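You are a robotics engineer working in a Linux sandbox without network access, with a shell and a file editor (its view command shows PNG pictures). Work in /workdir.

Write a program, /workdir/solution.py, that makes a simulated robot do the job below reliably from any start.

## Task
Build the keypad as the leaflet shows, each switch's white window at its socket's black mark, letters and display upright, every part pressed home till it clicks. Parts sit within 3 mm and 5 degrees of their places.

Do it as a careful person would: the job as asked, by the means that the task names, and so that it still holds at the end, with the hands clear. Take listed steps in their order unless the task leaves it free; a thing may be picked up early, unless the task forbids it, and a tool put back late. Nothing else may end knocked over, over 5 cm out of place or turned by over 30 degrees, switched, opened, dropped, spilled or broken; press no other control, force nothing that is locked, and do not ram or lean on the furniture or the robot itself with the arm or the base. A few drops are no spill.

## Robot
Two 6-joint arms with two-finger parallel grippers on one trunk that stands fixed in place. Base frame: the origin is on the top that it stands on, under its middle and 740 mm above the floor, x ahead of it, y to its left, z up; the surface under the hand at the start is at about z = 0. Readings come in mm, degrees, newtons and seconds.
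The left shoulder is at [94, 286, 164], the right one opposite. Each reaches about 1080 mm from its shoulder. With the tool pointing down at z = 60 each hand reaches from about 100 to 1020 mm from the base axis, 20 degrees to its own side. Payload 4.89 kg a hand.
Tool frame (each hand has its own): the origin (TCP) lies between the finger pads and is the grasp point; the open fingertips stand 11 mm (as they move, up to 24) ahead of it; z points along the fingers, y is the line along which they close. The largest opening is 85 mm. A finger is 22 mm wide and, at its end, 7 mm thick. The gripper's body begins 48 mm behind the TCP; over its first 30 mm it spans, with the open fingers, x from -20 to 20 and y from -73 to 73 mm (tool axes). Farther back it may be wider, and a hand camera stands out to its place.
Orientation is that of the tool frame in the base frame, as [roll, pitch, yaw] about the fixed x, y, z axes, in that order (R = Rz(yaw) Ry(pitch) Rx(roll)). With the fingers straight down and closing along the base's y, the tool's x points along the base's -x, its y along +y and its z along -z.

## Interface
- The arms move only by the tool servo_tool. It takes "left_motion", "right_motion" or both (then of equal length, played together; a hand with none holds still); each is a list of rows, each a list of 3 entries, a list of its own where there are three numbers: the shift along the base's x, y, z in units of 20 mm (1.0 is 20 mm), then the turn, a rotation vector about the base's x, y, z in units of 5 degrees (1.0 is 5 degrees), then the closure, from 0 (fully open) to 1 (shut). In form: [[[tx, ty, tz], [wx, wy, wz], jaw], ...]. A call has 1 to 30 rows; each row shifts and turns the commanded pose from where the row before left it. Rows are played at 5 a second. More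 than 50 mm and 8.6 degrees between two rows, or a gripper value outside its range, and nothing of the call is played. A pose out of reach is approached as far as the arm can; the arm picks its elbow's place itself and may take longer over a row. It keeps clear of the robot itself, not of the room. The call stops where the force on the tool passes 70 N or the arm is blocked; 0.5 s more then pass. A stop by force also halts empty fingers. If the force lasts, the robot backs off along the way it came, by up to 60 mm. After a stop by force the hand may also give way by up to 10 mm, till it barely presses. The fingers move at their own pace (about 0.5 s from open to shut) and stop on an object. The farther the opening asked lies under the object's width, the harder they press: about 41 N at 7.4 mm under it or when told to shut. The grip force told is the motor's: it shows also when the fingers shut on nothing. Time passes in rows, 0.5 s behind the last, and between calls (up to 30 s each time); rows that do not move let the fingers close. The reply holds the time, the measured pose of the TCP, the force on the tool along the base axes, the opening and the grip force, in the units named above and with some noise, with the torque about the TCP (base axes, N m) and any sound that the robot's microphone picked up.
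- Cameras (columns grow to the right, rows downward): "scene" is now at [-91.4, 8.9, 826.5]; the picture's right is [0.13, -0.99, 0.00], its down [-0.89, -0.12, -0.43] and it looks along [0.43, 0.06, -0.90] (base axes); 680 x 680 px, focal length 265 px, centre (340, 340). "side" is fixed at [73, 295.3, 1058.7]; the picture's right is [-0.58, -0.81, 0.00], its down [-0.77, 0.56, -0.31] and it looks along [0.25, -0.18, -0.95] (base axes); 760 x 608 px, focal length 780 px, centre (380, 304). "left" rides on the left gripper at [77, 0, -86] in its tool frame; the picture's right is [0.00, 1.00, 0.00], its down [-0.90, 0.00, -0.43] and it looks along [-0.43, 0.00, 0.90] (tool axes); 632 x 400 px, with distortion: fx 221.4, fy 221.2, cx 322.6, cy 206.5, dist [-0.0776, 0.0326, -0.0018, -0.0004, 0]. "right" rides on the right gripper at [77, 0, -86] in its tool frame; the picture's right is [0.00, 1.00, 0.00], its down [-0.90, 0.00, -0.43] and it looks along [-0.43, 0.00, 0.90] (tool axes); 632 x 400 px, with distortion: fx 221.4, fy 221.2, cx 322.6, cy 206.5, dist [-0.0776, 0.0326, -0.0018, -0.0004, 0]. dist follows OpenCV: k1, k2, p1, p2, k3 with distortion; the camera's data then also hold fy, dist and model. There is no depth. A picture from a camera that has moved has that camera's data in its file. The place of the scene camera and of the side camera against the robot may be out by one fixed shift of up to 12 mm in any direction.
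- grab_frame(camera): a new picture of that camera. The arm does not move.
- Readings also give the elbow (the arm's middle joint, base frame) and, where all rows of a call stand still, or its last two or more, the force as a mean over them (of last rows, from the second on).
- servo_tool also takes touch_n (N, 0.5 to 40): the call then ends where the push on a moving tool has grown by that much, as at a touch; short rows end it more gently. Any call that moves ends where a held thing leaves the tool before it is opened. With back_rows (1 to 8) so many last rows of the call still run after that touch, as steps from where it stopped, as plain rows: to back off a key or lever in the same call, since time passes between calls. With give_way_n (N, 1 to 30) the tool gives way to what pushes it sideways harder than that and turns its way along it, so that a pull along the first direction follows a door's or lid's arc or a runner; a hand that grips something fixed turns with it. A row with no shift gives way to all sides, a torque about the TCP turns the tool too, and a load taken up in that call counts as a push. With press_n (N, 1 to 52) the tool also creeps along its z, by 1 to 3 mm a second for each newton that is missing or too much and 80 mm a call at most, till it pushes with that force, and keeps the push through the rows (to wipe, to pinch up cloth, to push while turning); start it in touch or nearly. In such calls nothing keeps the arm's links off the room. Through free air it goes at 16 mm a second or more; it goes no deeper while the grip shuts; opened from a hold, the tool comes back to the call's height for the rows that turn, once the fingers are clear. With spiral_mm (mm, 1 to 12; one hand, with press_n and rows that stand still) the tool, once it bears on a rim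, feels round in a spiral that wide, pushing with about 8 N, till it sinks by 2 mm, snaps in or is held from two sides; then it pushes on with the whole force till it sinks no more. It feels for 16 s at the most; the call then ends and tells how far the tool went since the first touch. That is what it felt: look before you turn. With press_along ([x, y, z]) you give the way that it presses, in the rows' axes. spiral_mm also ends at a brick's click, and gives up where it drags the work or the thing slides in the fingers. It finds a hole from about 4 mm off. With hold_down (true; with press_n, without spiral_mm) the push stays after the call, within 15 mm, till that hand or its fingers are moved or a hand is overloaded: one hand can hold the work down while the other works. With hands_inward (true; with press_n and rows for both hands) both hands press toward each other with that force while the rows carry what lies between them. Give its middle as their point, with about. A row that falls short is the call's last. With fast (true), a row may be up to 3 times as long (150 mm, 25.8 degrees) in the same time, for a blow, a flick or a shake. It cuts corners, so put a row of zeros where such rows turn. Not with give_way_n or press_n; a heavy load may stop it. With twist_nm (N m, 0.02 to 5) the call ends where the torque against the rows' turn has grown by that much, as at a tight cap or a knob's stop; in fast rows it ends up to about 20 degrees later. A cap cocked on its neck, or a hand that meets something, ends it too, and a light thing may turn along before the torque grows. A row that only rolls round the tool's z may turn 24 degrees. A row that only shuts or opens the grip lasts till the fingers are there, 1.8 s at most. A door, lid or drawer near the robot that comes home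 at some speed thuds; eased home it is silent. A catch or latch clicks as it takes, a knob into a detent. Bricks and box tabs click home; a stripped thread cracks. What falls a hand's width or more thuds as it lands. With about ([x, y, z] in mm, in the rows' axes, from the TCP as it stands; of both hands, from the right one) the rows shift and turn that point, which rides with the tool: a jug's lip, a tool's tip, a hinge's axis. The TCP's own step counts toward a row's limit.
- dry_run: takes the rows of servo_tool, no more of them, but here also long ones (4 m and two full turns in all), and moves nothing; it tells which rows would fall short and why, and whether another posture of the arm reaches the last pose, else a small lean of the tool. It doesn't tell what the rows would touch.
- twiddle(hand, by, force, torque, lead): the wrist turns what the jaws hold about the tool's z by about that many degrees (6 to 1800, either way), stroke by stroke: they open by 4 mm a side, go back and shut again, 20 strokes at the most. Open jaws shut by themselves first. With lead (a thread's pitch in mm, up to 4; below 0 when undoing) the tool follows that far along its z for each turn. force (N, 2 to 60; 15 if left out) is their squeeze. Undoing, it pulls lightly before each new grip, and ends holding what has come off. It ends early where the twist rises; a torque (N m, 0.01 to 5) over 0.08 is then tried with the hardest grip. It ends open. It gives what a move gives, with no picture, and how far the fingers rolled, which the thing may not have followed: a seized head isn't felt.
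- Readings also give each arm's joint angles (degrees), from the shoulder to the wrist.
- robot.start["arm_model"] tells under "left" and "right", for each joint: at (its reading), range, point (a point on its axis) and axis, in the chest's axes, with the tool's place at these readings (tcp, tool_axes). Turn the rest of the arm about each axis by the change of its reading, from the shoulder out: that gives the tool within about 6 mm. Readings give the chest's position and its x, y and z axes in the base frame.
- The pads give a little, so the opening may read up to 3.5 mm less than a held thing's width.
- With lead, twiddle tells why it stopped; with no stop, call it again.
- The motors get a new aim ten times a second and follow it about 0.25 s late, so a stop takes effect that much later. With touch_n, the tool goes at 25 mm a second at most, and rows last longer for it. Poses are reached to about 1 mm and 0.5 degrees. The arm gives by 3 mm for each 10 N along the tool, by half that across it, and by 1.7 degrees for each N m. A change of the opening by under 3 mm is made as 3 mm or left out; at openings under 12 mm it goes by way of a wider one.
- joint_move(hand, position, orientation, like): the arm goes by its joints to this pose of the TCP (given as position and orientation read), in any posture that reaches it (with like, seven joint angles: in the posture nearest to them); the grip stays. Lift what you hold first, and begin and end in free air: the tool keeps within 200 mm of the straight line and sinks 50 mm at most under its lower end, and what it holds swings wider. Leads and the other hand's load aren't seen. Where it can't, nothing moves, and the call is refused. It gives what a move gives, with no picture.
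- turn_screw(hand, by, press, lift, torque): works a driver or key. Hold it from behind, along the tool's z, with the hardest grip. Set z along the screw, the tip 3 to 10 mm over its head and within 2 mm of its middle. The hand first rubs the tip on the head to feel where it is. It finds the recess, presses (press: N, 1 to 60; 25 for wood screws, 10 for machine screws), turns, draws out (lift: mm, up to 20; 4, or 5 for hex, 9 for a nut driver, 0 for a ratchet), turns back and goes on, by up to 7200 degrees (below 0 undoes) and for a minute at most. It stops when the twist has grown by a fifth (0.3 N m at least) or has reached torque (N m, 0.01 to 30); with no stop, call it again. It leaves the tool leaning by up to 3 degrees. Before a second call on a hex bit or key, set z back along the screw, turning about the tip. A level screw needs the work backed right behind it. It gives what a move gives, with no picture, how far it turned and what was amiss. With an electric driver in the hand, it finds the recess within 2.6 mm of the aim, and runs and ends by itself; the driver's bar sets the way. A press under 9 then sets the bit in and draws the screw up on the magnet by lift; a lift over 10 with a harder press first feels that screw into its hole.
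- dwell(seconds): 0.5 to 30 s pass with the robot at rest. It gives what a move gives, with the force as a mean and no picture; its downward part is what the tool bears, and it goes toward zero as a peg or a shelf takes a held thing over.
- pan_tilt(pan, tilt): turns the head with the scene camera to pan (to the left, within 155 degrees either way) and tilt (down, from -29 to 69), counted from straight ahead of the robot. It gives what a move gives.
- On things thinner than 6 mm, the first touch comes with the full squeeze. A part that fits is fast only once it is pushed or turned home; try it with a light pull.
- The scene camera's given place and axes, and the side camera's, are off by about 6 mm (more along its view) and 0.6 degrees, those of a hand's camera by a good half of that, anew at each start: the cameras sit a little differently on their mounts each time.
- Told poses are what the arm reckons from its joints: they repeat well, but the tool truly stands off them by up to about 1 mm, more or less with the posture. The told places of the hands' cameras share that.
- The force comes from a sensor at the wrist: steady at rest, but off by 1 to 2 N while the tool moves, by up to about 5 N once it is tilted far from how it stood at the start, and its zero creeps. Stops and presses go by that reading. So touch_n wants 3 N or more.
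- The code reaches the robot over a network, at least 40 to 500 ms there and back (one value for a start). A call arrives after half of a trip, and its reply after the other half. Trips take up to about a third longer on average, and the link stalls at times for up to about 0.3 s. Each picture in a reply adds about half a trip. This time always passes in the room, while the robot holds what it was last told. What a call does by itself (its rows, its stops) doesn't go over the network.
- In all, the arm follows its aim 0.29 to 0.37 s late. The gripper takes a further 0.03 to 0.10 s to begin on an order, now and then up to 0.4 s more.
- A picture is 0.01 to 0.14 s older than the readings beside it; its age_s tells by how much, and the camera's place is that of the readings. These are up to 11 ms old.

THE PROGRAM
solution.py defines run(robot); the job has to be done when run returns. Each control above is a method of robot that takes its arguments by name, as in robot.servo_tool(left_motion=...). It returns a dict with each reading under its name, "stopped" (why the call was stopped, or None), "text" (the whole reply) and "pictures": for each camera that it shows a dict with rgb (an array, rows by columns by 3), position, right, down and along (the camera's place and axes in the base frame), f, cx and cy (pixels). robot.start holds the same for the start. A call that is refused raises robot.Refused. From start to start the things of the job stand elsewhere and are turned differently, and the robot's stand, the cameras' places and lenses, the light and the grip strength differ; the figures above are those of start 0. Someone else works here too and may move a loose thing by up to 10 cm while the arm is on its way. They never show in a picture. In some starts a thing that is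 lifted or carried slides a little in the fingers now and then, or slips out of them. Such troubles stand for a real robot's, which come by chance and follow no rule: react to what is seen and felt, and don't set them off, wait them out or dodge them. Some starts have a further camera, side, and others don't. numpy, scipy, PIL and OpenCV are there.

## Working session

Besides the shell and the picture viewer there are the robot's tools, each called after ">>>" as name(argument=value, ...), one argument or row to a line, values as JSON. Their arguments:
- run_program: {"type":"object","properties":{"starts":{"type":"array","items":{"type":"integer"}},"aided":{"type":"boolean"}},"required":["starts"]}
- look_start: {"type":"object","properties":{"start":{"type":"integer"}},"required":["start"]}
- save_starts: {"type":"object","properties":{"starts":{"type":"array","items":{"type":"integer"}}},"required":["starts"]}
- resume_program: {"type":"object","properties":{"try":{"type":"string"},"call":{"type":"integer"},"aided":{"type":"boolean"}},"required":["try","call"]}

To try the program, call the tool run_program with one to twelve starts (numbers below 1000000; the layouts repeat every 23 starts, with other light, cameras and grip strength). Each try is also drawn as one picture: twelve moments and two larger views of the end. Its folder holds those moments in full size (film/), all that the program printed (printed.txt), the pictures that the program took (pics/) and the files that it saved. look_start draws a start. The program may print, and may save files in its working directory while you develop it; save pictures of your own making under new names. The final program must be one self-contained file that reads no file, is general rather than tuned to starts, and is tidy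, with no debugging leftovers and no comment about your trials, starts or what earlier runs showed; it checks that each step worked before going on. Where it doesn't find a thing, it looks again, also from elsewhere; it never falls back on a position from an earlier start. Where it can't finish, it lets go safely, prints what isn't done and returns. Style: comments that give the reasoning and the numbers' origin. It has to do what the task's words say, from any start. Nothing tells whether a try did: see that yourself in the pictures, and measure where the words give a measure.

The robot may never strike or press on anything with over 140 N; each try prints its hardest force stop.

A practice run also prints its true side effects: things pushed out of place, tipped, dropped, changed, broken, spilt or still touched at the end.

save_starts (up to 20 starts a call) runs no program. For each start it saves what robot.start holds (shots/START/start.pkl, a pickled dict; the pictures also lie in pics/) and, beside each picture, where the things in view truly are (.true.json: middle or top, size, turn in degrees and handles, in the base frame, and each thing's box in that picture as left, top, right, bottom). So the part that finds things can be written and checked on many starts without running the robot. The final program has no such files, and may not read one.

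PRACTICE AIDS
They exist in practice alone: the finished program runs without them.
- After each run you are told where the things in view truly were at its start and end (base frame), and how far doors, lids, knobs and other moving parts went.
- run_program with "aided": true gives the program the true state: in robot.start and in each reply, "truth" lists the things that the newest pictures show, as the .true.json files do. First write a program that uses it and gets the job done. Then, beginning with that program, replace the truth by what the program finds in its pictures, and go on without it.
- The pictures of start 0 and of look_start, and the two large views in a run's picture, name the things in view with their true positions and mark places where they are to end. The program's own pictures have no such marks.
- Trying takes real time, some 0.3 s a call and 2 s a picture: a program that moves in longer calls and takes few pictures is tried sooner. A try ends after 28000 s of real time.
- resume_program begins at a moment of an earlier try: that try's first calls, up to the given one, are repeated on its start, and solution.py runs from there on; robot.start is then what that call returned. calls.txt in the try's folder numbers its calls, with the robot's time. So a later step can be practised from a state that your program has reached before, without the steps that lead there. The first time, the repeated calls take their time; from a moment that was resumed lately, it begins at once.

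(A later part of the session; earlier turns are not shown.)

```bash
cd /workdir; cat src/65_find.py src/70_scout.py
```

```text
# ------------------------------------------------------------------- finding the parts

WOOD_TINT = np.array([0.165, -0.23])        # of the bench, against the white plate
TRAY_HALF = np.array([78.5, 22.5, 7.0])


class Blob:
    """A patch of a picture that stands out from the wood."""

    def __init__(self, view, room, colour, pixels, is_cut):
        self.colour, self.is_cut = colour, is_cut
        self.hull = hull_of(pixels)
        self.place = view.on_plane(middle_of(self.hull), 9)[0]      # a part's middle is some 9 mm up
        if room.case_box().hides(view.eye, self.place[None])[0]:
            self.place = view.on_plane(middle_of(self.hull), PLATE_Z + 9)[0]
        elif room.case_box().hides(view.eye, self.place[None] - 8 * UP)[0]:
            self.is_cut = True
        self.range = norm(self.place - view.eye)
        # Its size across the line of sight, in mm; half a pixel all round belongs to it too.
        rays = view.rays(np.concatenate([self.hull + step for step in itertools.product((-0.5, 0.5), repeat=2)]))
        outline = Box.rod(view.eye, self.place, 0).local(view.eye + rays * self.range)[:, :2].astype(np.float32)
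        self.narrow, self.long = sorted(cv2.minAreaRect(outline)[1])
        self.fill = len(pixels) / (cv2.contourArea(self.hull) + cv2.arcLength(self.hull, True) / 2 + 1)
        self.frame = None       # a tray's pose


def middle_of(outline):
    moments = cv2.moments(hull_of(outline))
    return np.array([moments["m10"], moments["m01"]]) / moments["m00"] if moments["m00"] else outline.mean(0)


def hue_of(rgb, white):
    balanced = np.float32(rgb / np.exp([white[0], 0, white[1]]))
    return cv2.cvtColor(balanced.reshape(-1, 1, 3), cv2.COLOR_RGB2HSV)[:, 0, 0].reshape(balanced.shape[:-1])


def colour_masks(view, white):
    """Which pixels are coloured, grey and dark, and their hues. white is the camera's tint of the white plate."""
    smooth = cv2.GaussianBlur(view.rgb.astype(np.float32), (0, 0), 0.6)
    # Glare greys the wood and shadows darken it, so grey and dark are judged against the 100 mm around.
    small = cv2.resize(view.rgb, None, fx=0.25, fy=0.25, interpolation=cv2.INTER_AREA)
    span = 2 * int(np.clip(50 * view.focal[0] / view.eye[2] / 4, 2, 20)) + 1
    around = cv2.resize(cv2.medianBlur(small, span), view.rgb.shape[1::-1])
    tints = tint(smooth) - white
    woodiness, usual = (t @ WOOD_TINT / (WOOD_TINT @ WOOD_TINT) for t in (tints, tint(around) - white))
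    is_coloured = norm(tints - np.clip(woodiness, 0, 1.6)[..., None] * WOOD_TINT, axis=-1) > 0.24
    is_grey = ~is_coloured & (woodiness < 0.48 * np.clip(usual, 0.6, 1.1))
    is_dark = ~is_coloured & (smooth[..., 0] < 0.42 * around[..., 0])
    return is_coloured, is_grey, is_dark, hue_of(smooth, white)


def hull_of(pixels):
    return cv2.convexHull(np.float32(pixels))[:, 0]


def silhouette(view, points):
    """The pixels that a convex thing with these corners covers."""
    outline = np.round(hull_of(view.project(points))).astype(np.int32)
    return cv2.fillConvexPoly(np.zeros(view.rgb.shape[:2], np.uint8), outline, 1) > 0


def shows_colour(view, white, step, frame):
    """Whether a picture has the colour of a step's part where that part would be.

    A coloured part fills 0.4 of its outline or more, what would show in its stead under 0.2. The
    white cap has to outdo the plate round the yellow switch (0.5). The display is known by its cyan bar.
    """
    is_coloured, _, is_dark, hues = colour_masks(view, white)
    corners = apply(frame, block(-17, 17, -9, -2.5, 12) if step.shape is DISPLAY else step.shape.corners)
    inside = silhouette(view, corners[corners[:, 2] > PLATE_Z - 1])
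    if step.colour == "white":
        fits, least = ~is_coloured & ~is_dark, 0.67
    else:
        fits, least = is_coloured & (np.abs(wrapped(hues - HUES.get(step.colour, CYAN_HUE))) < 18), 0.28
    shows_colour.share = fits[inside].mean() if inside.any() else 0  # dev
    return fits[inside].sum() > least * inside.sum()


def without_fitted(view, room, is_coloured, hues):
    """The coloured pixels less those of the keypad itself, so that a part dropped on it still shows."""
    own_hues = {**HUES, "black": CYAN_HUE, "white": HUES["yellow"]}     # the yellow switch shows under the white cap
    covers = [(room.fitted_box(step), own_hues[step.colour]) for step in room.fitted]
    covers.append((room.fittings()[0], HUES["green"]))                  # the board in the display's frame
    loose, covered = is_coloured.copy(), np.zeros_like(is_coloured)
    for box, hue in covers:
        corners = apply(box.frame, (box.half + 2.5) * list(itertools.product((-1, 1), repeat=3)))
        if view.sees(corners, border=-20).any():
            cover = silhouette(view, corners)
            loose &= ~cover | (np.abs(wrapped(hues - hue)) > 32)
            covered |= cover
    # Where two colours meet, a fringe of a third is left.
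    return loose & (~covered | (cv2.morphologyEx(loose.astype(np.uint8), cv2.MORPH_OPEN, np.ones((5, 5))) > 0))


def find_blobs(view, white, room):
    """The blobs on the bench and on the case that have the size of a part or of a foam tray."""
    rows, columns = view.rgb.shape[:2]
    ground = view.on_plane(grid(np.arange(1, columns + 2, 3.0), np.arange(1, rows + 2, 3.0), 0)[..., :2], 2)
    near = room.shows(view, ground, border=-3)
    beside_case = near.copy()
    for box in (room.case_box(), *room.fittings()):
        beside_case[beside_case] = ~Box(box.frame, box.half + 2).hides(view.eye, ground[beside_case])
    near, beside_case = (np.kron(m.reshape(-1, (columns + 3) // 3), np.ones((3, 3), bool))[:rows, :columns]
                         for m in (near, beside_case))
    is_coloured, is_grey, is_dark, hues = colour_masks(view, white)
    is_bluish = is_coloured & (np.abs(hues - 220) < 55)
    blobs = []
    # The black display comes with its grey and bluish glints and its cyan bar.
    for colour, mask, usable, least, most in (("black", is_grey | is_dark | is_bluish, beside_case, 26, 58),
                                              (None, without_fitted(view, room, is_coloured, hues), near, 11, 40),
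                                              ("white", is_grey & ~is_dark, beside_case, 13, 36)):
        rim = cv2.erode(usable.astype(np.uint8), np.ones((3, 3)), borderValue=0) == 0
        _, labels, stats, _ = cv2.connectedComponentsWithStats((mask & usable).astype(np.uint8))
        for number in sorted(np.flatnonzero(stats[1:, 4] >= 14) + 1, key=lambda k: -stats[k, 4]):
            x, y, width, height, _ = stats[number]
            pixels = np.argwhere(labels[y:y + height, x:x + width] == number)[:, ::-1] + [x, y]
            inside = pixels[:, 1], pixels[:, 0]
            blob = Blob(view, room, colour, pixels, rim[inside].any())
            if colour is None:
                hue = hue_of(view.rgb[inside].mean(0), white)
                blob.colour = min(HUES, key=lambda name: abs(wrapped(hue - HUES[name])))
            if colour == "black" and (is_dark[inside].mean() < 0.15 or is_bluish[inside].mean() > 0.45):
                continue
            if least < blob.long < most and blob.narrow > 9 and blob.fill > 0.4:
                # A glint on a part, or the fringe where it meets the wood, is no part of its own.
                if all(norm(blob.place - other.place) > max(14, other.long / 2) for other in blobs if other.frame is None):
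                    blobs.append(blob)
            elif colour == "white" and not blob.is_cut:
                middle, sides, yaw = cv2.minAreaRect(view.on_plane(blob.hull, 12)[:, :2].astype(np.float32))
                if np.all(np.abs(sorted(sides, reverse=True) - 2 * TRAY_HALF[:2] - 4) < 13):
                    blob.colour, blob.place = "tray", np.r_[middle, TRAY_HALF[2]]
                    blob.frame = level(*blob.place, yaw + 90 * (sides[0] < sides[1]))
                    blobs.append(blob)
    return blobs


class Patch:
    """The piece of a picture round a part, to be compared with drawings of that part."""

    # For each paint, how much a face resists getting darker, paler and changed in hue: shade and
    # glare do the first two, and nothing the third. Thin dark letters blur into their ground.
    STIFFNESS = np.array([(0.07, 0.2, 1), (0.15, 3, 3), (0.1, 0.2, 0.2), (0.1, 0.3, 1)])
    FINE = 4        # drawings are made this many times finer than the picture

    def __init__(self, view, outline, span=60, window=None):
        """outline: pixels that bound the part. span: the most pixels to work with.

        window: pixels that bound what the fingers leave to be seen.
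        """
        self.view, self.middle = view, middle_of(outline)
        extent = np.ptp(outline, axis=0)
        self.scale = min(1.0, span / (1.3 * extent.max() + 8))
        self.size = np.ceil((1.3 * extent + 8) * self.scale).astype(int)
        self.corner = np.round((outline.min(0) + outline.max(0) - self.size / self.scale) / 2)
        warp = np.c_[np.eye(2) / self.scale, self.corner]
        smooth = cv2.GaussianBlur(view.rgb.astype(np.float32), (0, 0), 0.6 / self.scale)
        image = cv2.warpAffine(smooth, warp, tuple(self.size), flags=cv2.INTER_LINEAR | cv2.WARP_INVERSE_MAP,
                               borderMode=cv2.BORDER_REPLICATE)
        self.blur = np.hypot(0.6, 0.7 * self.scale)          # ours and the lens's
        inside = self.mask(outline)
        shown = np.ones_like(inside) if window is None else self.mask(window)
        body = np.median(image[inside & shown > 0], axis=0)
        inside = cv2.dilate(inside, cv2.getStructuringElement(cv2.MORPH_ELLIPSE, (5, 5))) | 1 - shown
        behind = cv2.inpaint(np.round(image).astype(np.uint8), inside, 2, cv2.INPAINT_TELEA)
        behind = np.where(inside[..., None], behind, image)
        unit = np.percentile(image.max(2), 90)
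        self.shown = np.flatnonzero(shown)
        self.image, self.behind = image[shown > 0] / unit, behind[shown > 0] / unit
        self.paints = np.array([body / unit, (1, 1, 1), (0.3, 0.3, 0.3), (0.35, 0.75, 0.9)])
        axes = [np.linalg.qr(np.c_[paint, (1, 1, 1.001), (1, -1, 0)])[0].T for paint in self.paints]
        self.stiffness = self.STIFFNESS[..., None] * axes
        self.contrast = ((self.image - self.behind) ** 2).sum()
        self.cell = np.kron(np.arange(self.size.prod()).reshape(self.size[::-1]), np.ones((self.FINE,) * 2, int)).ravel()

    def mask(self, outline):
        corners = np.round((outline - self.corner) * self.scale).astype(np.int32)
        return cv2.fillConvexPoly(np.zeros(self.size[::-1], np.uint8), corners, 1)

    @classmethod
    def around(cls, view, shape, frame, margin, window=None):
        """The patch where a part is expected, give or take margin pixels."""
        pixels = view.project(apply(frame, shape.corners))
        grown = np.concatenate([pixels + step for step in circle(2 * margin, 0, 8)[:, :2]])
        return cls(view, hull_of(grown), window=window)

    def misfit(self, shape, frame):
        """Picture less drawing. Light and glints vary, so each face takes the colour that fits it best."""
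        faces = shape.faces_seen(apply(inv(frame), self.view.eye))
        pixels = ((self.view.project(apply(frame, shape.corners)) - self.corner) * self.scale + 0.5) * self.FINE - 0.5
        pixels = np.round(16 * pixels).astype(np.int32)
        canvas = np.zeros(self.size[::-1] * self.FINE, np.uint8)
        for number, face in enumerate(faces, 1):
            cv2.fillPoly(canvas, [pixels[loop] for loop in shape.loops[face]], number, shift=4)
        count = len(faces) + 1
        cover = np.bincount(self.cell * count + canvas.ravel(), minlength=self.size.prod() * count)
        cover = cover.astype(np.float32).reshape(*self.size[::-1], count) / self.FINE ** 2
        cover = cv2.GaussianBlur(cover, (5, 5), self.blur).reshape(-1, count)[self.shown]
        wanted, cover, paints = self.image - cover[:, :1] * self.behind, cover[:, 1:], shape.paints[faces]
        wanted -= cover @ self.paints[paints]
        springs = self.stiffness[paints] * np.sqrt(cover.sum(0) + 5)[:, None, None]
        system = np.kron(cover.T @ cover, np.eye(3)).reshape(count - 1, 3, count - 1, 3)
        system[np.arange(count - 1), :, np.arange(count - 1)] += springs.transpose(0, 2, 1) @ springs
        tints = np.linalg.solve(system.reshape(3 * count - 3, -1), (cover.T @ wanted).ravel()).reshape(-1, 3)
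        self.drawing = self.image - wanted + cover @ tints  # dev
        strain = np.zeros((len(shape.paints), 3))
        strain[faces] = (springs @ tints[..., None])[..., 0]
        return np.r_[wanted - cover @ tints, strain].ravel()


def refine(shape, patches, frame, slack, axes=np.eye(4), rounds=6):
    """Improves a part's pose against the patches (Levenberg-Marquardt); gives it with its cost.

    slack: how far it may shift along and turn about the axes before that costs as much as noise.
    """
    middle, slack = apply(frame, shape.middle), np.array(slack, float)
    free = np.flatnonzero(slack)
    nudge = np.array([0.2, 0.2, 0.2, 1.5, 1.5, 1.5])

    def placed(x):
        step = pose(axes[:3, :3] @ x[:3] + middle, axes[:3, :3] @ x[3:])
        return step @ pose(-middle) @ frame

    def misfit(x):      # 0.15: a pixel's noise, allowing for what neighbouring pixels share
        return np.concatenate([patch.misfit(shape, placed(x)) for patch in patches] + [0.15 * x[free] / slack[free]])

    x = np.zeros(6)
    errors = misfit(x)
    for _ in range(rounds):
        slopes = np.array([(misfit(x + nudge * np.eye(6)[k]) - misfit(x - nudge * np.eye(6)[k])) / 2 for k in free])
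        step = np.zeros(6)
        step[free] = -np.linalg.solve(slopes @ slopes.T + 1e-4 * np.eye(len(free)), slopes @ errors) * nudge[free]
        tries = [(misfit(x + share * step), share) for share in (0.4, 1, 2.2)]
        better, share = min(tries, key=lambda t: t[0] @ t[0])
        gain = 1 - (better @ better) / (errors @ errors)
        if gain > 0:
            x, errors = x + share * step, better
        if gain < 0.003:
            break
    return placed(x), errors @ errors


def centred(shape, frame, patches):
    """The frame shifted so that the part's outline has its middle where the patches have theirs."""
    system, right = 1e-3 * np.eye(3), np.zeros(3)
    for patch in patches:
        view = patch.view
        drawn, seen = view.rays([middle_of(view.project(apply(frame, shape.corners))), patch.middle])
        across = np.eye(3) - np.outer(seen, seen)
        system += across
        right += across @ (seen - drawn) * norm(apply(frame, shape.middle) - view.eye)
    return moved(frame, np.linalg.solve(system, right))


def track(views, shape, frame, slack, axes=np.eye(4), window=None):
    """A part's pose near where it is expected, and the share of what is there that it leaves unexplained."""
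    for margin in (2.5, 0.5):
        patches = [Patch.around(view, shape, frame, margin, window) for view in views]
        frame, cost = refine(shape, patches, frame, slack, axes)
< truncated lines 261-338 >
...---------------------------------------- keeping track of the bench

class Spot:
    """A loose part or a tray. A part's shape and frame are known once it has been inspected."""

    def __init__(self, colour, place, shape=None):
        self.votes, self.place, self.size = Counter({colour: 1e-9}), np.array(place), 0.0
        self.shape, self.frame = shape, None
        self.misses = 0
        self.failed = []        # tool poses from which it could not be taken

    @property
    def colour(self):
        return self.votes.most_common(1)[0][0]

    def add(self, blob):
        """Near pictures count far more than distant ones."""
        weight = blob.range ** -3
        self.votes[blob.colour] += weight
        share = weight / self.votes.total()
        self.misses = 0
        self.size += share * (np.sqrt(blob.narrow * blob.long) - self.size)
        if blob.frame is not None:
            self.frame, self.place = blob.frame, blob.place
        elif self.frame is None:
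            self.place += share * (blob.place - self.place)

    def box(self):
        if self.colour == "tray":
            return Box(self.frame, TRAY_HALF - [0, 0, 2], gap=0.5)     # fingertips may come down on its top
        if self.frame is not None:
            return Box(self.frame @ pose(self.shape.middle), self.shape.half, gap=2)
        return Box(pose(self.place + UP), (0, 0, 2), 0.68 * max(self.size, 16))


class Scout:
    """Finds things with the cameras, and notes in the room what each picture shows."""

    def __init__(self, hands):
        self.hands, self.room = hands, hands.room
        self.white = {}
        self.last_seen = None       # where to begin looking for a part that has gone

    def clear_the_view(self):
        """Takes both arms out of the head's view, before anything is known about the bench."""
        hands = self.hands
        for hand in HANDS:      # at 390 mm the fingers pass over the leaflet, wherever it stands
            hands.shift(hand, UP * max(0, 390 - hands.tool(hand)[2, 3]), step=35)
        for hand in HANDS:      # drawn in before swinging back, so as to miss the wall
            hands.go(hand, Skeleton(hand, np.array([-50, 330, 390, 0, 90, 0])).tools[0])
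            hands.park(hand)

    def look_round(self):
        """Finds the big things, calibrates each hand's camera and surveys the bench."""
        hands, room = self.hands, self.room
        for hand in HANDS:
            hands.park(hand)
        self.look_from_head()
        views = []
        for hand in HANDS:
            side = -MIRROR[hand][1]
            self.find_case(hand)
            self.calibrate(hand)
            views += itertools.islice(self.sweep(room.case[:3, 3] + [0, 200 * side, 0], 330, hand), 6)
            views.append(hands.look(apply(room.leaflet, (-60, side * SHEET_WIDTH / 3, 0)), 300, 5, 10, hands=[hand]))
        leaflet, contrast = match_leaflet([view for view in views if view], room.leaflet[:3, 3], 60,
                                          yaw_of(room.leaflet) + np.arange(-6, 7), 3)
        say("leaflet", change(room.leaflet, leaflet), contrast)  # dev
        if contrast > 0.17:     # a true match gives 0.2 to 0.3
            room.leaflet, room.doubt = leaflet, 4.0

    def look_from_head(self):
        for pan, tilt in ((0, 62), (20, 58), (-20, 58), (0, 69)):
            self.hands.call("pan_tilt", pan=pan, tilt=tilt)
            view = self.hands.picture("scene")
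            if self.room.leaflet is None:
                leaflet, contrast = match_leaflet([view], (520, 0), 400, range(-45, 46, 3), 8)
                if contrast < 0.12:
                    continue
                self.room.bench, self.room.leaflet = find_bench(view), leaflet
            case, match = match_case(view, (300, 0), 400, range(0, 360, 5), 3, self.room.tall_boxes())
            say("head", self.room.bench.ravel(), self.room.leaflet[:2, 3], case[:2, 3], yaw_of(case), match)  # dev
            if match > 0.4:
                self.room.case = case
                return
        raise DeadEnd("the case and the leaflet were not both found")

    # -- the case

    def measure_case(self, view, reaches=(4, 2.5, 2)):
        """Corrects the case's pose from its edges in a picture; False if they are not where it should be."""
        room = self.room
        case, share, _ = fit_edges([view], room.case_edges(view.eye), room.case, reaches, (5, 5, 1, 3),
                                   room.tall_boxes() + room.fittings())
        say("   case", *change(room.case, case)[0], change(room.case, case)[1][2], "share", share)  # dev
        if share > 0.6:
            room.case = case
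        return share > 0.6

    def find_case(self, hand):
        """Finds the case with a hand's camera, though it may have been pushed a hand's width and turned."""
        room, eyes = self.room, []
        for distance, reach in ((240, 50), (330, 130), (330, 130), (400, 250)):
            view = self.hands.look(room.case[:3, 3], distance, 10, 10, eyes, [hand])
            if view is None:
                continue
            eyes.append(view.eye)
            rough, match = match_case(view, room.case[:3, 3], reach, range(0, 360, 5), 3, room.tall_boxes())
            say("  find case", match)  # dev
            if match > 0.4:
                before = room.case
                room.case = match_case(view, rough[:3, 3], 8, yaw_of(rough) + np.arange(-4, 4.1), 1.5)[0]
                if self.measure_case(view):
                    room.case[2, 3] = PLATE_Z
                    return
                room.case = before
        raise Setback("the case is not where it was")

    def calibrate(self, hand):
        """Finds how the hand's camera really sits, and how it shows white, from six views of the case."""
        room, views = self.room, []
        for x, distance, lean in ((-50, 160, -15), (50, 160, -15), (0, 150, 0), (-50, 150, 25), (50, 150, 0),
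                                  (0, 170, -25), (0, 200, -15), (0, 200, 15)):
            view = self.hands.look(apply(room.case, (x, 0, 0)), distance, lean, 10, [v.eye for v in views], [hand])
            seen, match = match_case(view, room.case[:3, 3], 14, [yaw_of(room.case)], 1) if view else (None, 0)
            if match > 0.4:
                view.frame = moved(view.frame, room.case[:3, 3] - seen[:3, 3])
                views.append(view)
            if len(views) == 6:
                break
        if len(views) < 4:
            raise Setback(f"the {hand} camera had too few views of the case")
        case, share, mount = fit_edges(views, room.case_edges(), room.case, (4, 2.5, 2), (5, 5, 0.1, 3),
                                       room.tall_boxes(), remount=True)
        say(hand, "calibrated", case[:3, 3], yaw_of(case), share, *change(np.eye(4), mount))  # dev
        if share < 0.6:
            raise Setback(f"the {hand} camera's views of the case disagree")
        room.case, self.hands.mount[hand] = case, mount
        plate = apply(case, grid(np.arange(-110, 111, 10), [-36, 0], 0))
        self.white[hand] = np.median(np.concatenate(
            [tint(view.sample(view.rgb, plate)).reshape(-1, 2)[view.sees(plate.reshape(-1, 3))] for view in views]), 0)

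    # -- loose things

    def note(self, view):
        """Brings the spots up to date with a picture; gives each spot's blob in it."""
        room, seen = self.room, {}
        blobs = find_blobs(view, self.white[view.hand], room)
        for blob in (blob for blob in blobs if not blob.is_cut):
            is_tray = blob.colour == "tray"
            known = [(norm(spot.place - blob.place), k) for k, spot in enumerate(room.spots)
                     if (spot.colour == "tray") == is_tray and spot not in seen]
            distance, k = min(known, default=(np.inf, 0))
            if distance > (30 if is_tray else 12 + 0.015 * blob.range):
                room.spots.append(Spot(blob.colour, blob.place))
                k = -1
            room.spots[k].add(blob)
            seen[room.spots[k]] = blob
        for spot in [spot for spot in room.spots if spot not in seen]:
            outline = (apply(spot.frame, block(-90, 90, -34, 34, 0)) if spot.colour == "tray"
                       else spot.place + square(24, 0))
            if (norm(spot.place - view.eye) < 400 and room.shows(view, outline).all()
                    and not room.case_box().hides(view.eye, outline).any()
                    and all(norm(blob.place - spot.place) > 16 for blob in blobs)):
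                spot.misses += 1
                if spot.misses >= (5 if spot.colour == "tray" else 2):
                    say("   gone", spot.colour, spot.place)  # dev
                    room.spots.remove(spot)
        return seen

    def sweep(self, middle, radius, hand=None):
        """Looks over the bench, round middle first, and gives each picture as it is taken."""
        room = self.room
        places = grid(np.arange(room.bench[0, 0] + 15, room.bench[1, 0], 30), np.arange(-780, 781, 30), 9).reshape(-1, 3)
        places = places[norm(places - middle, axis=1) < 1.5 * radius]
        solid = room.tall_boxes() + [Box(pose(SHOULDER * m), (0, 0, 200), 70) for m in MIRROR.values()]
        places = places[np.min([box.distance(places) for box in solid], axis=0) > 5]
        places[room.case_box().distance(places) < 0, 2] += PLATE_Z
        eyes = []
        while len(places):
            apart = norm(places[:, None] - places, axis=-1)
            worth = (apart < 140) @ np.exp(-(norm(places - middle, axis=1) / radius) ** 2)
            side = -MIRROR[hand or self.hands.active][1]
            best = np.argmax(worth * np.where(side * places[:, 1] > -60, 1, 0.01 if hand else 0.4))
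            view = self.hands.look(places[best], 280, 15, 15, eyes[-1:], hand and [hand])
            unseen = apart[best] > (20 if view else 70)
            if view:
                eyes.append(view.eye)
                self.note(view)
                shown = np.all([room.shows(view, places + corner) for corner in square(24, 0)], axis=0)
                shown &= ~room.case_box().hides(view.eye, places)
                unseen &= ~shown | (norm(places - view.eye, axis=1) > 430)
                yield view
            places = places[unseen]

    def inspect(self, spot, limit, expected=None):
        """Looks at a spot closely from two sides or more, until it is clear what lies there and how.

        limit is the share of the pictures that may stay unexplained. expected is a step whose part may
        be in its place, where its outline has to be drawn rather than found.
        """
        room, sightings, eyes = self.room, [], []
        spot.shape = spot.frame = None
        # Seen from the side, a tipped switch may hide all its white marks; hence the view from above.
        for distance, lean in ((115, -30), (115, -30), (150, 0), (115, -30), (115, -30), (115, -30)):
            view = self.hands.look(spot.place, distance, lean, 8, eyes)
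            if view is None:
                continue
            eyes.append(view.eye)
            if expected:
                frame = moved(room.home(expected), SEATS[expected.shape.kind].rest * UP)
                if not shows_colour(view, self.white[view.hand], expected, frame):
                    say("  not at home", shows_colour.share)  # dev
                    return False
                sightings.append((view, hull_of(view.project(apply(frame, expected.shape.corners)))))
            elif blob := self.note(view).get(spot):
                sightings.append((view, blob.hull))
            elif spot not in room.spots:
                return False
            if len(sightings) < 2 or sightings[-1][0] is not view:
                continue
            shape, frame, unexplained, lead = recognise(sightings, spot.colour, spot.place)
            say("  seen", spot.colour, shape.kind, frame[:3, 3], "yaw", yaw_of(frame), "tilt", tilt_of(frame), "un", unexplained, "lead", lead, "size", spot.size)  # dev
            if unexplained > limit:     # it may have been moved between the pictures
                del sightings[0]
                continue
            spot.shape, spot.frame = shape, self.grounded(shape, frame)
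            spot.place = apply(spot.frame, shape.middle)
            if lead > 0.25 or len(sightings) > 3:
                break
        return spot.shape is not None

    def grounded(self, shape, frame):
        """The frame put level and down on the bench, a tray or the plate, if it is nearly so."""
        middle = apply(frame, shape.middle)
        if tilt_of(frame) < 8:
            frame = shape.at_rest(middle, yaw_of(frame), 0, 0)
        heights = [0.0]
        if any(spot.colour == "tray" and spot.box().distance(middle) < 14 for spot in self.room.spots):
            heights += [2 * TRAY_HALF[2]] + [2 * TRAY_HALF[2] + SEATS["switch"].home] * (shape is SWITCH)
        if self.room.case_box().distance(middle) < 15:
            heights.append(PLATE_Z)
        over = min((shape.lowest(frame) - height for height in heights), key=abs)
        return moved(frame, -over * UP) if abs(over) < 2 else frame

    def find(self, step):
        """The spot of the part for a step, freshly inspected."""
        room = self.room
        usual_size = {"switch": 15.5, "cap": 18.0, "knob": 23.0, "display": 32.0}[step.shape.kind]

        def is_it(spot):
            return spot.shape is step.shape and (step.shape is KNOB or spot.colour == step.colour)

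        def sweeps():
            """Each number is how often a spot may have been looked at in vain, and still be worth a look."""
            yield 0
            for middle, radius, patience in ((self.last_seen, 100, 0), (None, 450, 0), (None, 700, 1)):
                middle = room.case[:3, 3] if middle is None else middle
                yield from (patience for _ in self.sweep(middle, radius))
                yield patience + 1

        own_place = Spot(step.colour, apply(room.home(step), step.shape.middle))
        if self.last_seen is not None and norm((self.last_seen - own_place.place)[:2]) < 40:
            if self.inspect(own_place, 0.4, step) and is_it(own_place):
                room.spots = [spot for spot in room.spots if norm(spot.place - own_place.place) > 14] + [own_place]
                return own_place
        looks = Counter()
        for patience in sweeps():
            while likely := [spot for spot in room.spots if looks[spot] <= patience and (
                    is_it(spot) or (patience or not spot.shape) and spot.votes[step.colour] > 0.15 * spot.votes.total())]:
                spot = min(likely, key=lambda s: (not is_it(s), abs(s.size - usual_size)))
                self.last_seen = spot.place.copy()
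                # A part by itself leaves under 0.14 unexplained; among others it leaves more.
                if self.inspect(spot, 0.22 + 0.1 * patience) and is_it(spot):
                    return spot
                looks[spot] += 1
        raise DeadEnd(f"{step.name} was not found")
```

```bash
cd /workdir; cat src/80_grasp.py src/40_bench.py src/05_dev.py; cat dev/wrap.py dev/build.sh
```

```text
# ------------------------------------------------------------------ choosing a grasp
# A hold is a part's pose in the tool frame. Parts are always taken and set down straight from above,
# by way of a gate: the same pose, high enough for the hand's camera to see both part and place.

FINGER_PLAY = 4.5       # between each finger and the part as the hand comes down, and as it leaves
Grasp = namedtuple("Grasp", "hand hold width rest")     # rest: the pose to set it down in; None if it can be fitted


def gate(tool):
    return moved(tool, 40 * UP)


def fitting_tools(step, hold):
    """Tool poses in the case's frame that put a held part home; a round one may be turned any way."""
    spins = range(0, 360, 15) if step.shape.round else (0,)
    return [level(*step.at, SEATS[step.shape.kind].home, spin) @ inv(hold) for spin in spins]


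def pressing_tools(step, lean):
    """Tool poses in the case's frame that put the shut fingers' tips on top of a part at home."""
    top = SEATS[step.shape.kind].home + 2 * step.shape.middle[2]
    return [level(*step.at, top, yaw) @ pose(turn=(0, lean, 0)) @ FINGERS_DOWN @ pose((0, 0, -fingertip(0)))
            for yaw in range(0, 360, 30)]


def width_in(shape, hold):
    return np.ptp(apply(hold, shape.corners)[:, 1])


def fitting_holds(shape):
    """The holds in which a part can be pressed home, each with a cost.

    There is no room for fingers between the keys, so these close across the row. A lean gives
    the pads less of the part, and a switch has only 5 mm to offer them.
    """
    seat = SEATS[shape.kind]
    spins = range(0, 360, 15) if shape.round else (0, 90, 180, 270) if shape is DISPLAY else (0, 180)
    for spin, lean in itertools.product(spins, (0,) if shape is SWITCH else (0, -10, 10)):
        tool = pose((seat.aside, 0, seat.grip + 0.5 * FINGER_HALF * abs(np.sin(np.radians(lean))))) @ level(
            0, 0, 0, spin) @ pose(turn=(0, lean, 0)) @ FINGERS_DOWN
        width = width_in(shape, inv(tool))
        yield inv(tool @ pose((0, 0, -fingertip(width)))), 4 * abs(lean) + 2 * width


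def carrying_holds(shape, frame):
    """Holds in which to move a part that cannot be fitted as it lies, each with a resting pose and a cost.

    With the fingers closing along the line that it has tipped about, a change of the hand's lean
    sets it down more upright. Any other hold only gets it out of a tight corner.
    """
    middle, tilt = apply(frame, shape.middle), tilt_of(frame)
    tipped = 10 < tilt < 170
    heading = np.degrees(np.arctan2(frame[1, 2], frame[0, 2])) if tipped else yaw_of(frame)
    for yaw, lean, aside in itertools.product(range(0, 360, 15), (0, -14, 14, -27, 27, -39, 39, -50, 50), (0, -4, 4)):
        is_square = yaw % 90 == 0 or shape.round and not tipped
        tool = level(*middle, heading + yaw) @ pose(turn=(0, lean, 0)) @ FINGERS_DOWN
        hold = inv(tool) @ frame
        can_turn = is_square and (yaw % 180 == 0 or not tipped)
        for new_tilt in [t for t in shape.tilts if can_turn and 10 < tilt - t < 105] + [tilt]:
            turn = (new_tilt - tilt) * (-1 if tipped and yaw else 1)
            if abs(lean + turn) > 56:
                continue
            # Both poses with the part's middle at the origin, to see how deep the fingers may go.
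            tools = [pose(turn=(0, angle, 0)) @ FINGERS_DOWN for angle in (lean, lean + turn)]
            deepest = min((-shape.lowest(t @ hold) - 2 + aside * t[2, 0] - FINGER_HALF * abs(t[2, 0])) / -t[2, 2]
                          for t in tools)
            left_to_do = 0 if new_tilt < 10 else 0.7 if new_tilt < 45 else 1.2 if new_tilt < 110 else 2.2
            for depth in {min(deepest, most) for most in (3.0, -2.5)} if deepest > -3 else ():
                shifted = pose((-aside, 0, fingertip(width_in(shape, hold)) - depth)) @ hold
                rest = moved(tools[1] @ hold, -shape.lowest(tools[1] @ hold) * UP)
                yield shifted, rest, (150 * left_to_do + 200 * (not is_square) + max(abs(lean), abs(lean + turn))
                                      + 12 * (3 - depth) + 2 * abs(aside) + width_in(shape, hold))


class Planner:
    """Chooses the hand, the hold and, where a part must be turned or moved first, a place for that."""

    def __init__(self, hands):
        self.hands, self.room = hands, hands.room

    def room_for(self, hand, tools, opening, boxes):
        """The room that the arm has at each tool pose and at its gate."""
        postures = np.array([posture_of(hand, t) for tool in tools for t in (tool, gate(tool))])
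        return self.hands.room_at(hand, postures, opening, 1.0, boxes, loaded=False).reshape(-1, 2).min(1)

    def travel(self, hand, tools):
        return np.array([norm((posture_of(hand, tool) - self.hands.posture(hand)) * POSTURE_MM) for tool in tools])

    def on_case(self, hand, tools, width):
        """Those of some tool poses in the case's frame that the hand can take, the best first."""
        placed = [self.room.case @ tool for tool in tools]
        room = self.room_for(hand, placed, width + 2 * FINGER_PLAY, self.room.tall_boxes())
        order = np.argsort(0.02 * self.travel(hand, placed) - np.minimum(room, 15))
        return [tools[k] for k in order if room[k] > 0]

    def resting_poses(self, hand, shape, hold, rest, near):
        """Free places on the bench, within easy reach of both arms, to set a part down in the pose rest."""
        places = grid(np.arange(200, 601, 25), np.arange(-450, 451, 25), 9).reshape(-1, 3)
        tall = self.room.tall_boxes()
        free = np.min([box.distance(places) - 70 * any(box.frame is t.frame for t in tall) for box in
                       self.room.boxes()[len(tall):] + tall]
                      + [norm(places - SHOULDER * m * [1, 1, 0], axis=1) - 230 for m in MIRROR.values()], axis=0)
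        cost = 0.3 * norm(places - near, axis=1) + 0.1 * np.abs(places[:, 1]) - 6 * np.minimum(free, 65)
        places = [places[k] for k in np.argsort(cost)[:40:3] if free[k] > 30]
        rests = [level(*place[:2], 0, yaw) @ rest for place in places for yaw in range(0, 360, 30)]
        if not rests:
            return []
        tools = [rest @ inv(hold) for rest in rests]
        room = self.room_for(hand, tools, width_in(shape, hold) + 2 * FINGER_PLAY, self.room.boxes())
        leans = np.array([np.abs(posture_of(hand, tool)[3:] - [0, 90, 0]) @ [1, 1.5, 0.2] for tool in tools])
        order = np.argsort(np.arange(len(rests)) // 12 * 10 + leans + 0.03 * self.travel(hand, tools))
        return [rests[k] for k in order if room[k] > 0]

    def grasps(self, spot, step):
        """The grasps that there is room for, the best first."""
        shape, frame, boxes = spot.shape, spot.frame, self.room.boxes(but=spot)
        fitting = [(hold, None, cost) for hold, cost in fitting_holds(shape)] * bool(tilt_of(frame) < 45)
        for options in (fitting, carrying_holds(shape, frame)):
            options, ranked = list(options), []
            tools = np.array([frame @ inv(hold) for hold, _, _ in options]).reshape(-1, 4, 4)
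            widths = np.array([width_in(shape, hold) for hold, _, _ in options])
            costs = np.array([cost for _, _, cost in options])
            for failed in spot.failed:
                costs += 120 * (np.einsum("nij,ij->n", tools[:, :3, :3], failed[:3, :3]) > 2.95)
            for hand, width in itertools.product(HANDS, set(np.ceil(widths))):
                chosen = np.flatnonzero(np.ceil(widths) == width)
                room = self.room_for(hand, tools[chosen], width + 2 * FINGER_PLAY, boxes)
                reach = norm(spot.place - SHOULDER * MIRROR[hand])      # a stretched arm is less exact
                extra = (30 * (hand != self.hands.active) + 0.3 * max(0, reach - 550) - 4 * np.minimum(room, 5)
                         + 0.01 * self.travel(hand, tools[chosen]))
                ranked += [(costs[k] + more, hand, k) for k, more, fits in zip(chosen, extra, room > 0) if fits]
            for cost, hand, k in sorted(ranked):
                hold, rest, _ = options[k]
                if rest is None and cost < 260 and self.on_case(hand, fitting_tools(step, hold), widths[k]):
                    yield Grasp(hand, hold, widths[k], None)
                elif rest is not None and self.resting_poses(hand, shape, hold, rest, spot.place):
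                    yield Grasp(hand, hold, widths[k], rest)


# ------------------------------------------------- the bench, the leaflet and the case
# The case's frame lies on its plate, x along the row of keys and y toward the display, which is
# also the side of the sockets' black marks. All sizes were measured in hand-camera pictures.

PLATE_Z = 22.3
SOCKETS = [(side * 24 + 19.05 * k, -19.0) for side, first in ((-1, -3), (1, 0)) for k in range(first, first + 4)]
DISPLAY_AT, SHAFTS = (0.0, 24.0), [(-99.0, 20.0), (99.0, 20.0)]
FRAME_HALF, FRAME_HEIGHT, SHAFT_HEIGHT = (23.3, 13.0), 3.0, 13.0        # the display's frame; the knobs' shafts

# The leaflet's frame lies in the middle of its foot, x toward the wall. Its sheet leans back.
SHEET_WIDTH, SHEET_HEIGHT, STAND_DEPTH = 424.0, 314.0, 195.0
SHEET = pose(turn=(0, -61, 0)) @ pose((SHEET_HEIGHT / 2, 0, 0))
SHEET_EDGES = apply(SHEET, rectangle_edges((0, 0, 0), (SHEET_HEIGHT / 2, SHEET_WIDTH / 2), 14, True))


def tint(rgb):
    """Colour without brightness: the logarithms of red and of blue over green."""
    levels = np.log(np.asarray(rgb, np.float32) + 6)
    return levels[..., [0, 2]] - levels[..., 1:2]


def find_bench(view):
    """The bench top's least and greatest x and y: as far as its colour goes on."""
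    xs, ys = np.arange(-400, 1100, 5.0), np.arange(-1100, 1100, 5.0)
    colours = tint(view.sample(cv2.blur(view.rgb, (3, 3)), grid(xs, ys, 0)))
    inner_x, inner_y = (xs > 100) & (xs < 400), np.abs(ys) < 550
    wood = norm(colours - np.median(colours[inner_y][:, inner_x], axis=(0, 1)), axis=-1) < 0.15
    xs, ys = xs[wood[inner_y].mean(0) > 0.25], ys[wood[:, inner_x].mean(1) > 0.25]
    return np.array([[xs[0], ys[0]], [xs[-1], ys[-1]]])


def match_leaflet(views, middle, reach, yaws, cell):
    """The pose near middle at which the sheet's outline has paper inside it and something darker outside.

    Gives it with the mean contrast (a logarithm, 0.3 at most).
    """
    spots, inward = SHEET_EDGES[::2, 0], 10 * (SHEET_EDGES[::2, 2] - SHEET_EDGES[::2, 0])
    steps = np.arange(-reach, reach + 1, cell)
    places = grid(middle[0] + steps, middle[1] + steps, 0).reshape(-1, 1, 3)
    images = [np.log(cv2.GaussianBlur(view.pale(), (0, 0), 1) + 6) for view in views]
    best = (None, -np.inf)
    for yaw in yaws:
        contrasts = []
        for view, image in zip(views, images):
            seen = view.sees(apply(level(*middle[:2], 0, yaw), spots), border=15) | (view.hand is None)
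            inside, outside = (view.sample(image, places + apply(level(0, 0, 0, yaw), (spots + side * inward)[seen]))
                               for side in (cell, -cell)) if seen.any() else np.zeros((2, len(places), 0))
            contrasts.append(np.clip(inside - outside, -0.3, 0.3))
        scores = np.hstack(contrasts).sum(1) / max(np.hstack(contrasts).shape[1], 20)
        if scores.max() > best[1]:
            best = (level(*places[scores.argmax(), 0], yaw), scores.max())
    return best


def match_case(view, middle, reach, yaws, cell, boxes=()):
    """The case's pose within reach of middle, from its pattern seen from above, and the match (0 to 1)."""
    spots = grid(np.arange(-136, 137, cell), np.arange(-56, 57, cell), 0)[..., :2]
    pattern = np.full(spots.shape[:2], 0.55, np.float32)
    patches = [((0, 0), (125, 46), 0.2), ((0, 0), (121, 42), 1), (DISPLAY_AT, (23, 13), 0.15)]
    for at, half, shade in patches + [(socket, (7.1, 7.1), 0.15) for socket in SOCKETS]:
        pattern[np.all(np.abs(spots - at) <= half, -1)] = shade
    count = int((reach + 140) / cell)
    steps = cell * np.arange(-count, count + 1)
    plane = grid(middle[0] + steps, middle[1] + steps, PLATE_Z)
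    top = view.sample(view.pale(), plane)
    seen = view.sees(plane.reshape(-1, 3), boxes).reshape(top.shape)
    if not seen.any():
        return None, 0.0
    usual = float(np.median(top[seen]))
    top[~seen] = usual
    top += np.random.default_rng(0).normal(0, 0.03 * usual, top.shape).astype(np.float32)   # blank areas match nothing
    top, pattern = (cv2.GaussianBlur(image, (0, 0), 1) for image in (top, pattern))
    best = (None, 0.0)
    for yaw in yaws:
        turned = cv2.warpAffine(top, cv2.getRotationMatrix2D((count, count), float(yaw), 1), top.shape,
                                borderValue=usual)
        _, score, _, corner = cv2.minMaxLoc(cv2.matchTemplate(turned, pattern, cv2.TM_CCOEFF_NORMED))
        if score > best[1]:
            x, y = steps[list(corner)] - spots[0, 0]
            best = (level(*middle[:2], PLATE_Z, yaw) @ pose((x, y, 0)), score)
    return best


class Room:
    """What is known to stand on the bench."""

    def __init__(self):
        self.bench = self.leaflet = self.case = None
        self.doubt = 45.0       # how far off the leaflet may be; at first only the head's camera has seen it
        self.spots = []         # loose parts and trays
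        self.fitted = []        # the steps that are done

    def tall_boxes(self):
        """Things that stand in the way of arms and of eyes."""
        if self.leaflet is None:
            return list(MAST)
        gap, half_width = 8 + self.doubt, SHEET_WIDTH / 2
        return MAST + [Box(self.leaflet @ SHEET @ pose((0, 0, -10)), (SHEET_HEIGHT / 2 + 3, half_width, 12), gap=gap),
                       Box(self.leaflet @ pose((STAND_DEPTH - 65, 0, 60)), (65, half_width, 60), gap=gap),
                       Box(pose((self.bench[1, 0] + 200, 0, 0)), (200, 2000, 2000), gap=30)]      # the wall

    def fittings(self):
        """What stands on the case's plate."""
        sizes = {DISPLAY_AT: (*np.subtract(FRAME_HALF, 0.3), FRAME_HEIGHT - 0.1),
                 **dict.fromkeys(SHAFTS, (3, 3, SHAFT_HEIGHT))}
        return ([Box(self.case @ pose((*at, 0)), half, gap=1.5) for at, half in sizes.items()]
                + [self.fitted_box(step) for step in self.fitted])

    def home(self, step):
        return self.case @ pose((*step.at, SEATS[step.shape.kind].home))

    def fitted_box(self, step):
        return Box(self.home(step) @ pose(step.shape.middle), step.shape.half, gap=1.5)

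    def case_box(self):
        return Box(self.case @ pose((0, 0, -PLATE_Z / 2)), (125, 46, PLATE_Z / 2), gap=1.5)

    def boxes(self, but=None):
        on_case = [] if self.case is None else [self.case_box(), *self.fittings()]
        return self.tall_boxes() + on_case + [spot.box() for spot in self.spots if spot is not but]

    def case_edges(self, eye=None):
        """Edges of the white plate, of its empty sockets and, for a given eye, round the display's frame."""
        edges = [rectangle_edges((0, 0, 0), (121, 42), 6, True)]
        edges += [rectangle_edges((*at, 0), (7.1, 7.1), 3.5, False) for at in SOCKETS[len(self.fitted):]]
        if eye is not None:
            foot = rectangle_edges((*DISPLAY_AT, 0), FRAME_HALF, 3.5, False)
            faces_away = ((apply(inv(self.case), eye) - foot[:, 0]) * (foot[:, 2] - foot[:, 0])).sum(1) < 0
            edges.append(foot + FRAME_HEIGHT * faces_away[:, None, None] * UP)
        return np.concatenate(edges)

    def shows(self, view, points, border=8):
        """Which points on the bench a picture shows well enough to find a part there."""
        shown = np.all((points[:, :2] > self.bench[0] - 15) & (points[:, :2] < self.bench[1]), 1)
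        shown &= norm(points - view.eye, axis=1) < min(600, 2.4 * view.eye[2])
        shown[shown] = view.sees(points[shown], self.tall_boxes(), border)
        return shown
import time as _time, pickle as _pickle  # dev
_LOG = open("log.txt", "w", buffering=1) if __name__ != "S" else None  # dev
def say(*a): print(*[round(float(x), 2) if isinstance(x, (float, np.floating)) else x for x in a], file=_LOG)  # dev
_DBG = []  # dev


# ---- dev wrapper: keeps every view for offline work
np.set_printoptions(precision=1, suppress=True, linewidth=200)
_VIEWS = []
_picture = Hands.picture
def _keep(self, camera):
    v = _picture(self, camera)
    d = dict(v.__dict__); d['blockers'] = [b.__dict__ for b in v.blockers]
    d['rgb'] = cv2.imencode('.png', v.rgb)[1]; d['truth'] = getattr(self.robot, '_truth', None); d['width'] = self.width(v.hand or 'left')
    d['case'] = self.room.case; d['fitted'] = len(self.room.fitted)
    v.index = len(_VIEWS); _VIEWS.append(d); say('  pic', v.index, camera, 'call', self.robot.calls)
    return v
Hands.picture = _keep
_init = Job.__init__
def _note_job(self, robot): _init(self, robot); _KEEP['job'] = self
Job.__init__ = _note_job
class _Spy:
    def __init__(s, r): s._r = r; s.start = r.start; s.Refused = r.Refused; s._truth = None; s.calls = 0
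    def __getattr__(s, n):
        f = getattr(s._r, n)
        def g(**k):
            s.calls += 1; r = f(**k)
            if n == 'grab_frame': s._truth = r.get('truth')
            h = [l for l in r['text'].split('\n') if l.startswith('heard') or 'left the' in l or 'slid' in l]
            if h: say('      !', s.calls, h)
            return r
        return g
_run = run; _T0 = _time.time(); _KEEP = {}
def run(robot):
    try: _run(_Spy(robot))
    except Exception:
        import traceback; say('CRASH', traceback.format_exc()); raise
    finally:
        j = _KEEP.pop('job'); names = {id(s): n for n, s in dict(CAPS, switch=SWITCH, display=DISPLAY, knob=KNOB).items()}
        _pickle.dump(dict(views=_VIEWS, mount=j.hands.mount, case=j.room.case, leaflet=j.room.leaflet, bench=j.room.bench, white=j.scout.white,
                          dbg=[(i, names[id(s)], f) for i, s, f in _DBG]), open('views.pkl', 'wb')); say('real', _time.time() - _T0, 'cpu', _time.process_time())
#!/bin/bash
cd /workdir; cat src/*.py dev/wrap.py > solution.py; python -m pyflakes solution.py 2>/dev/null; python -c "import ast;ast.parse(open('solution.py').read())"
```

```bash
cd /workdir; grep -n "stop:" runs/021_start*/log.txt | cut -c1-260
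```

```text
runs/021_start100/log.txt:134:    stop: stopped in row 2 (left hand): the force on the tool passed its limit at 70 N (the readings are from after the stop); the commanded pose is now the measured one []
runs/021_start100/log.txt:176:    stop: stopped in row 3 (left hand): the held thing left the tool; the commanded pose is now the measured one []
runs/021_start104/log.txt:299:    stop: stopped in row 18 (left hand): the held thing left the tool; the commanded pose is now the measured one []
runs/021_start107/log.txt:47:    stop: stopped in row 3 (left hand): the held thing left the tool; the commanded pose is now the measured one []
runs/021_start107/log.txt:241:    stop: stopped in row 3 (left hand): the held thing left the tool; the commanded pose is now the measured one []
runs/021_start108/log.txt:134:    stop: stopped in row 1 (left hand): the force on the tool passed its limit at 70 N (the readings are from after the stop); the commanded pose is now the measured one []
runs/021_start108/log.txt:204:    stop: stopped in row 1 (left hand): the force on the tool passed its limit at 70 N (the readings are from after the stop); the commanded pose is now the measured one []
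runs/021_start108/log.txt:404:    stop: stopped in row 3 (right hand): the held thing left the tool; the commanded pose is now the measured one []
runs/021_start109/log.txt:96:    stop: stopped in row 3 (right hand): the held thing left the tool; the commanded pose is now the measured one []
runs/021_start109/log.txt:213:    stop: stopped in row 3 (right hand): the held thing left the tool; the commanded pose is now the measured one []
runs/021_start70/log.txt:81:    stop: None ["left hand out of reach, approached as far as the arm can: row 4 (row 4: the arm would meet the robot's body; short by 4.0 mm and 0.0 degrees)"]
runs/021_start71/log.txt:47:    stop: stopped in row 3 (left hand): the held thing left the tool; the commanded pose is now the measured one []
runs/021_start71/log.txt:209:    stop: stopped in row 2 (left hand): the force on the tool passed its limit at 70 N (the readings are from after the stop); the commanded pose is now the measured one []
runs/021_start71/log.txt:252:    stop: stopped in row 11 (left hand): the force on the tool passed its limit at 70 N (the readings are from after the stop); the commanded pose is now the measured one []
runs/021_start71/log.txt:255:    stop: stopped in row 1 (left hand): the force on the tool passed its limit at 70 N (the readings are from after the stop); the commanded pose is now the measured one []
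runs/021_start71/log.txt:257:    stop: stopped in row 1 (left hand): the force on the tool passed its limit at 70 N (the readings are from after the stop); the commanded pose is now the measured one []
runs/021_start71/log.txt:340:    stop: stopped in row 1 (left hand): the force on the tool passed its limit at 70 N (the readings are from after the stop); the commanded pose is now the measured one []
runs/021_start71/log.txt:354:    stop: stopped in row 2 (left hand): the force on the tool passed its limit at 70 N (the readings are from after the stop); the commanded pose is now the measured one []
runs/021_start79/log.txt:66:    stop: stopped in row 2 (left hand): the force on the tool passed its limit at 70 N (the readings are from after the stop); the commanded pose is now the measured one []
runs/021_start79/log.txt:405:    stop: stopped in row 21 (right hand): the held thing left the tool; the commanded pose is now the measured one []
runs/021_start79/log.txt:459:    stop: stopped in row 2 (right hand): the force on the tool passed its limit at 234 N (the readings are from after the stop); the commanded pose is now the measured one []
runs/021_start80/log.txt:73:    stop: stopped in row 3 (right hand): the held thing left the tool; the commanded pose is now the measured one []
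runs/021_start80/log.txt:169:    stop: stopped in row 3 (left hand): the held thing left the tool; the commanded pose is now the measured one []
runs/021_start80/log.txt:453:    stop: None ["right hand out of reach, approached as far as the arm can: row 2 (row 2: the arm would meet the robot's body; short by 8.0 mm and 0.0 degrees)"]
runs/021_start98/log.txt:158:    stop: stopped in row 2 (left hand): the force on the tool passed its limit at 70 N (the readings are from after the stop); the commanded pose is now the measured one []
runs/021_start98/log.txt:185:    stop: stopped in row 2 (left hand): the force on the tool passed its limit at 70 N (the readings are from after the stop); the commanded pose is now the measured one []
runs/021_start98/log.txt:198:    stop: stopped in row 3 (left hand): the held thing left the tool; the commanded pose is now the measured one []
runs/021_start99/log.txt:48:    stop: stopped in row 3 (left hand): the held thing left the tool; the commanded pose is now the measured one []
runs/021_start99/log.txt:107:    stop: stopped in row 2 (left hand): the force on the tool passed its limit at 105 N (the readings are from after the stop); the commanded pose is now the measured one []
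runs/021_start99/log.txt:192:    stop: stopped in row 1 (left hand): the force on the tool passed its limit at 70 N (the readings are from after the stop); the commanded pose is now the measured one []
```

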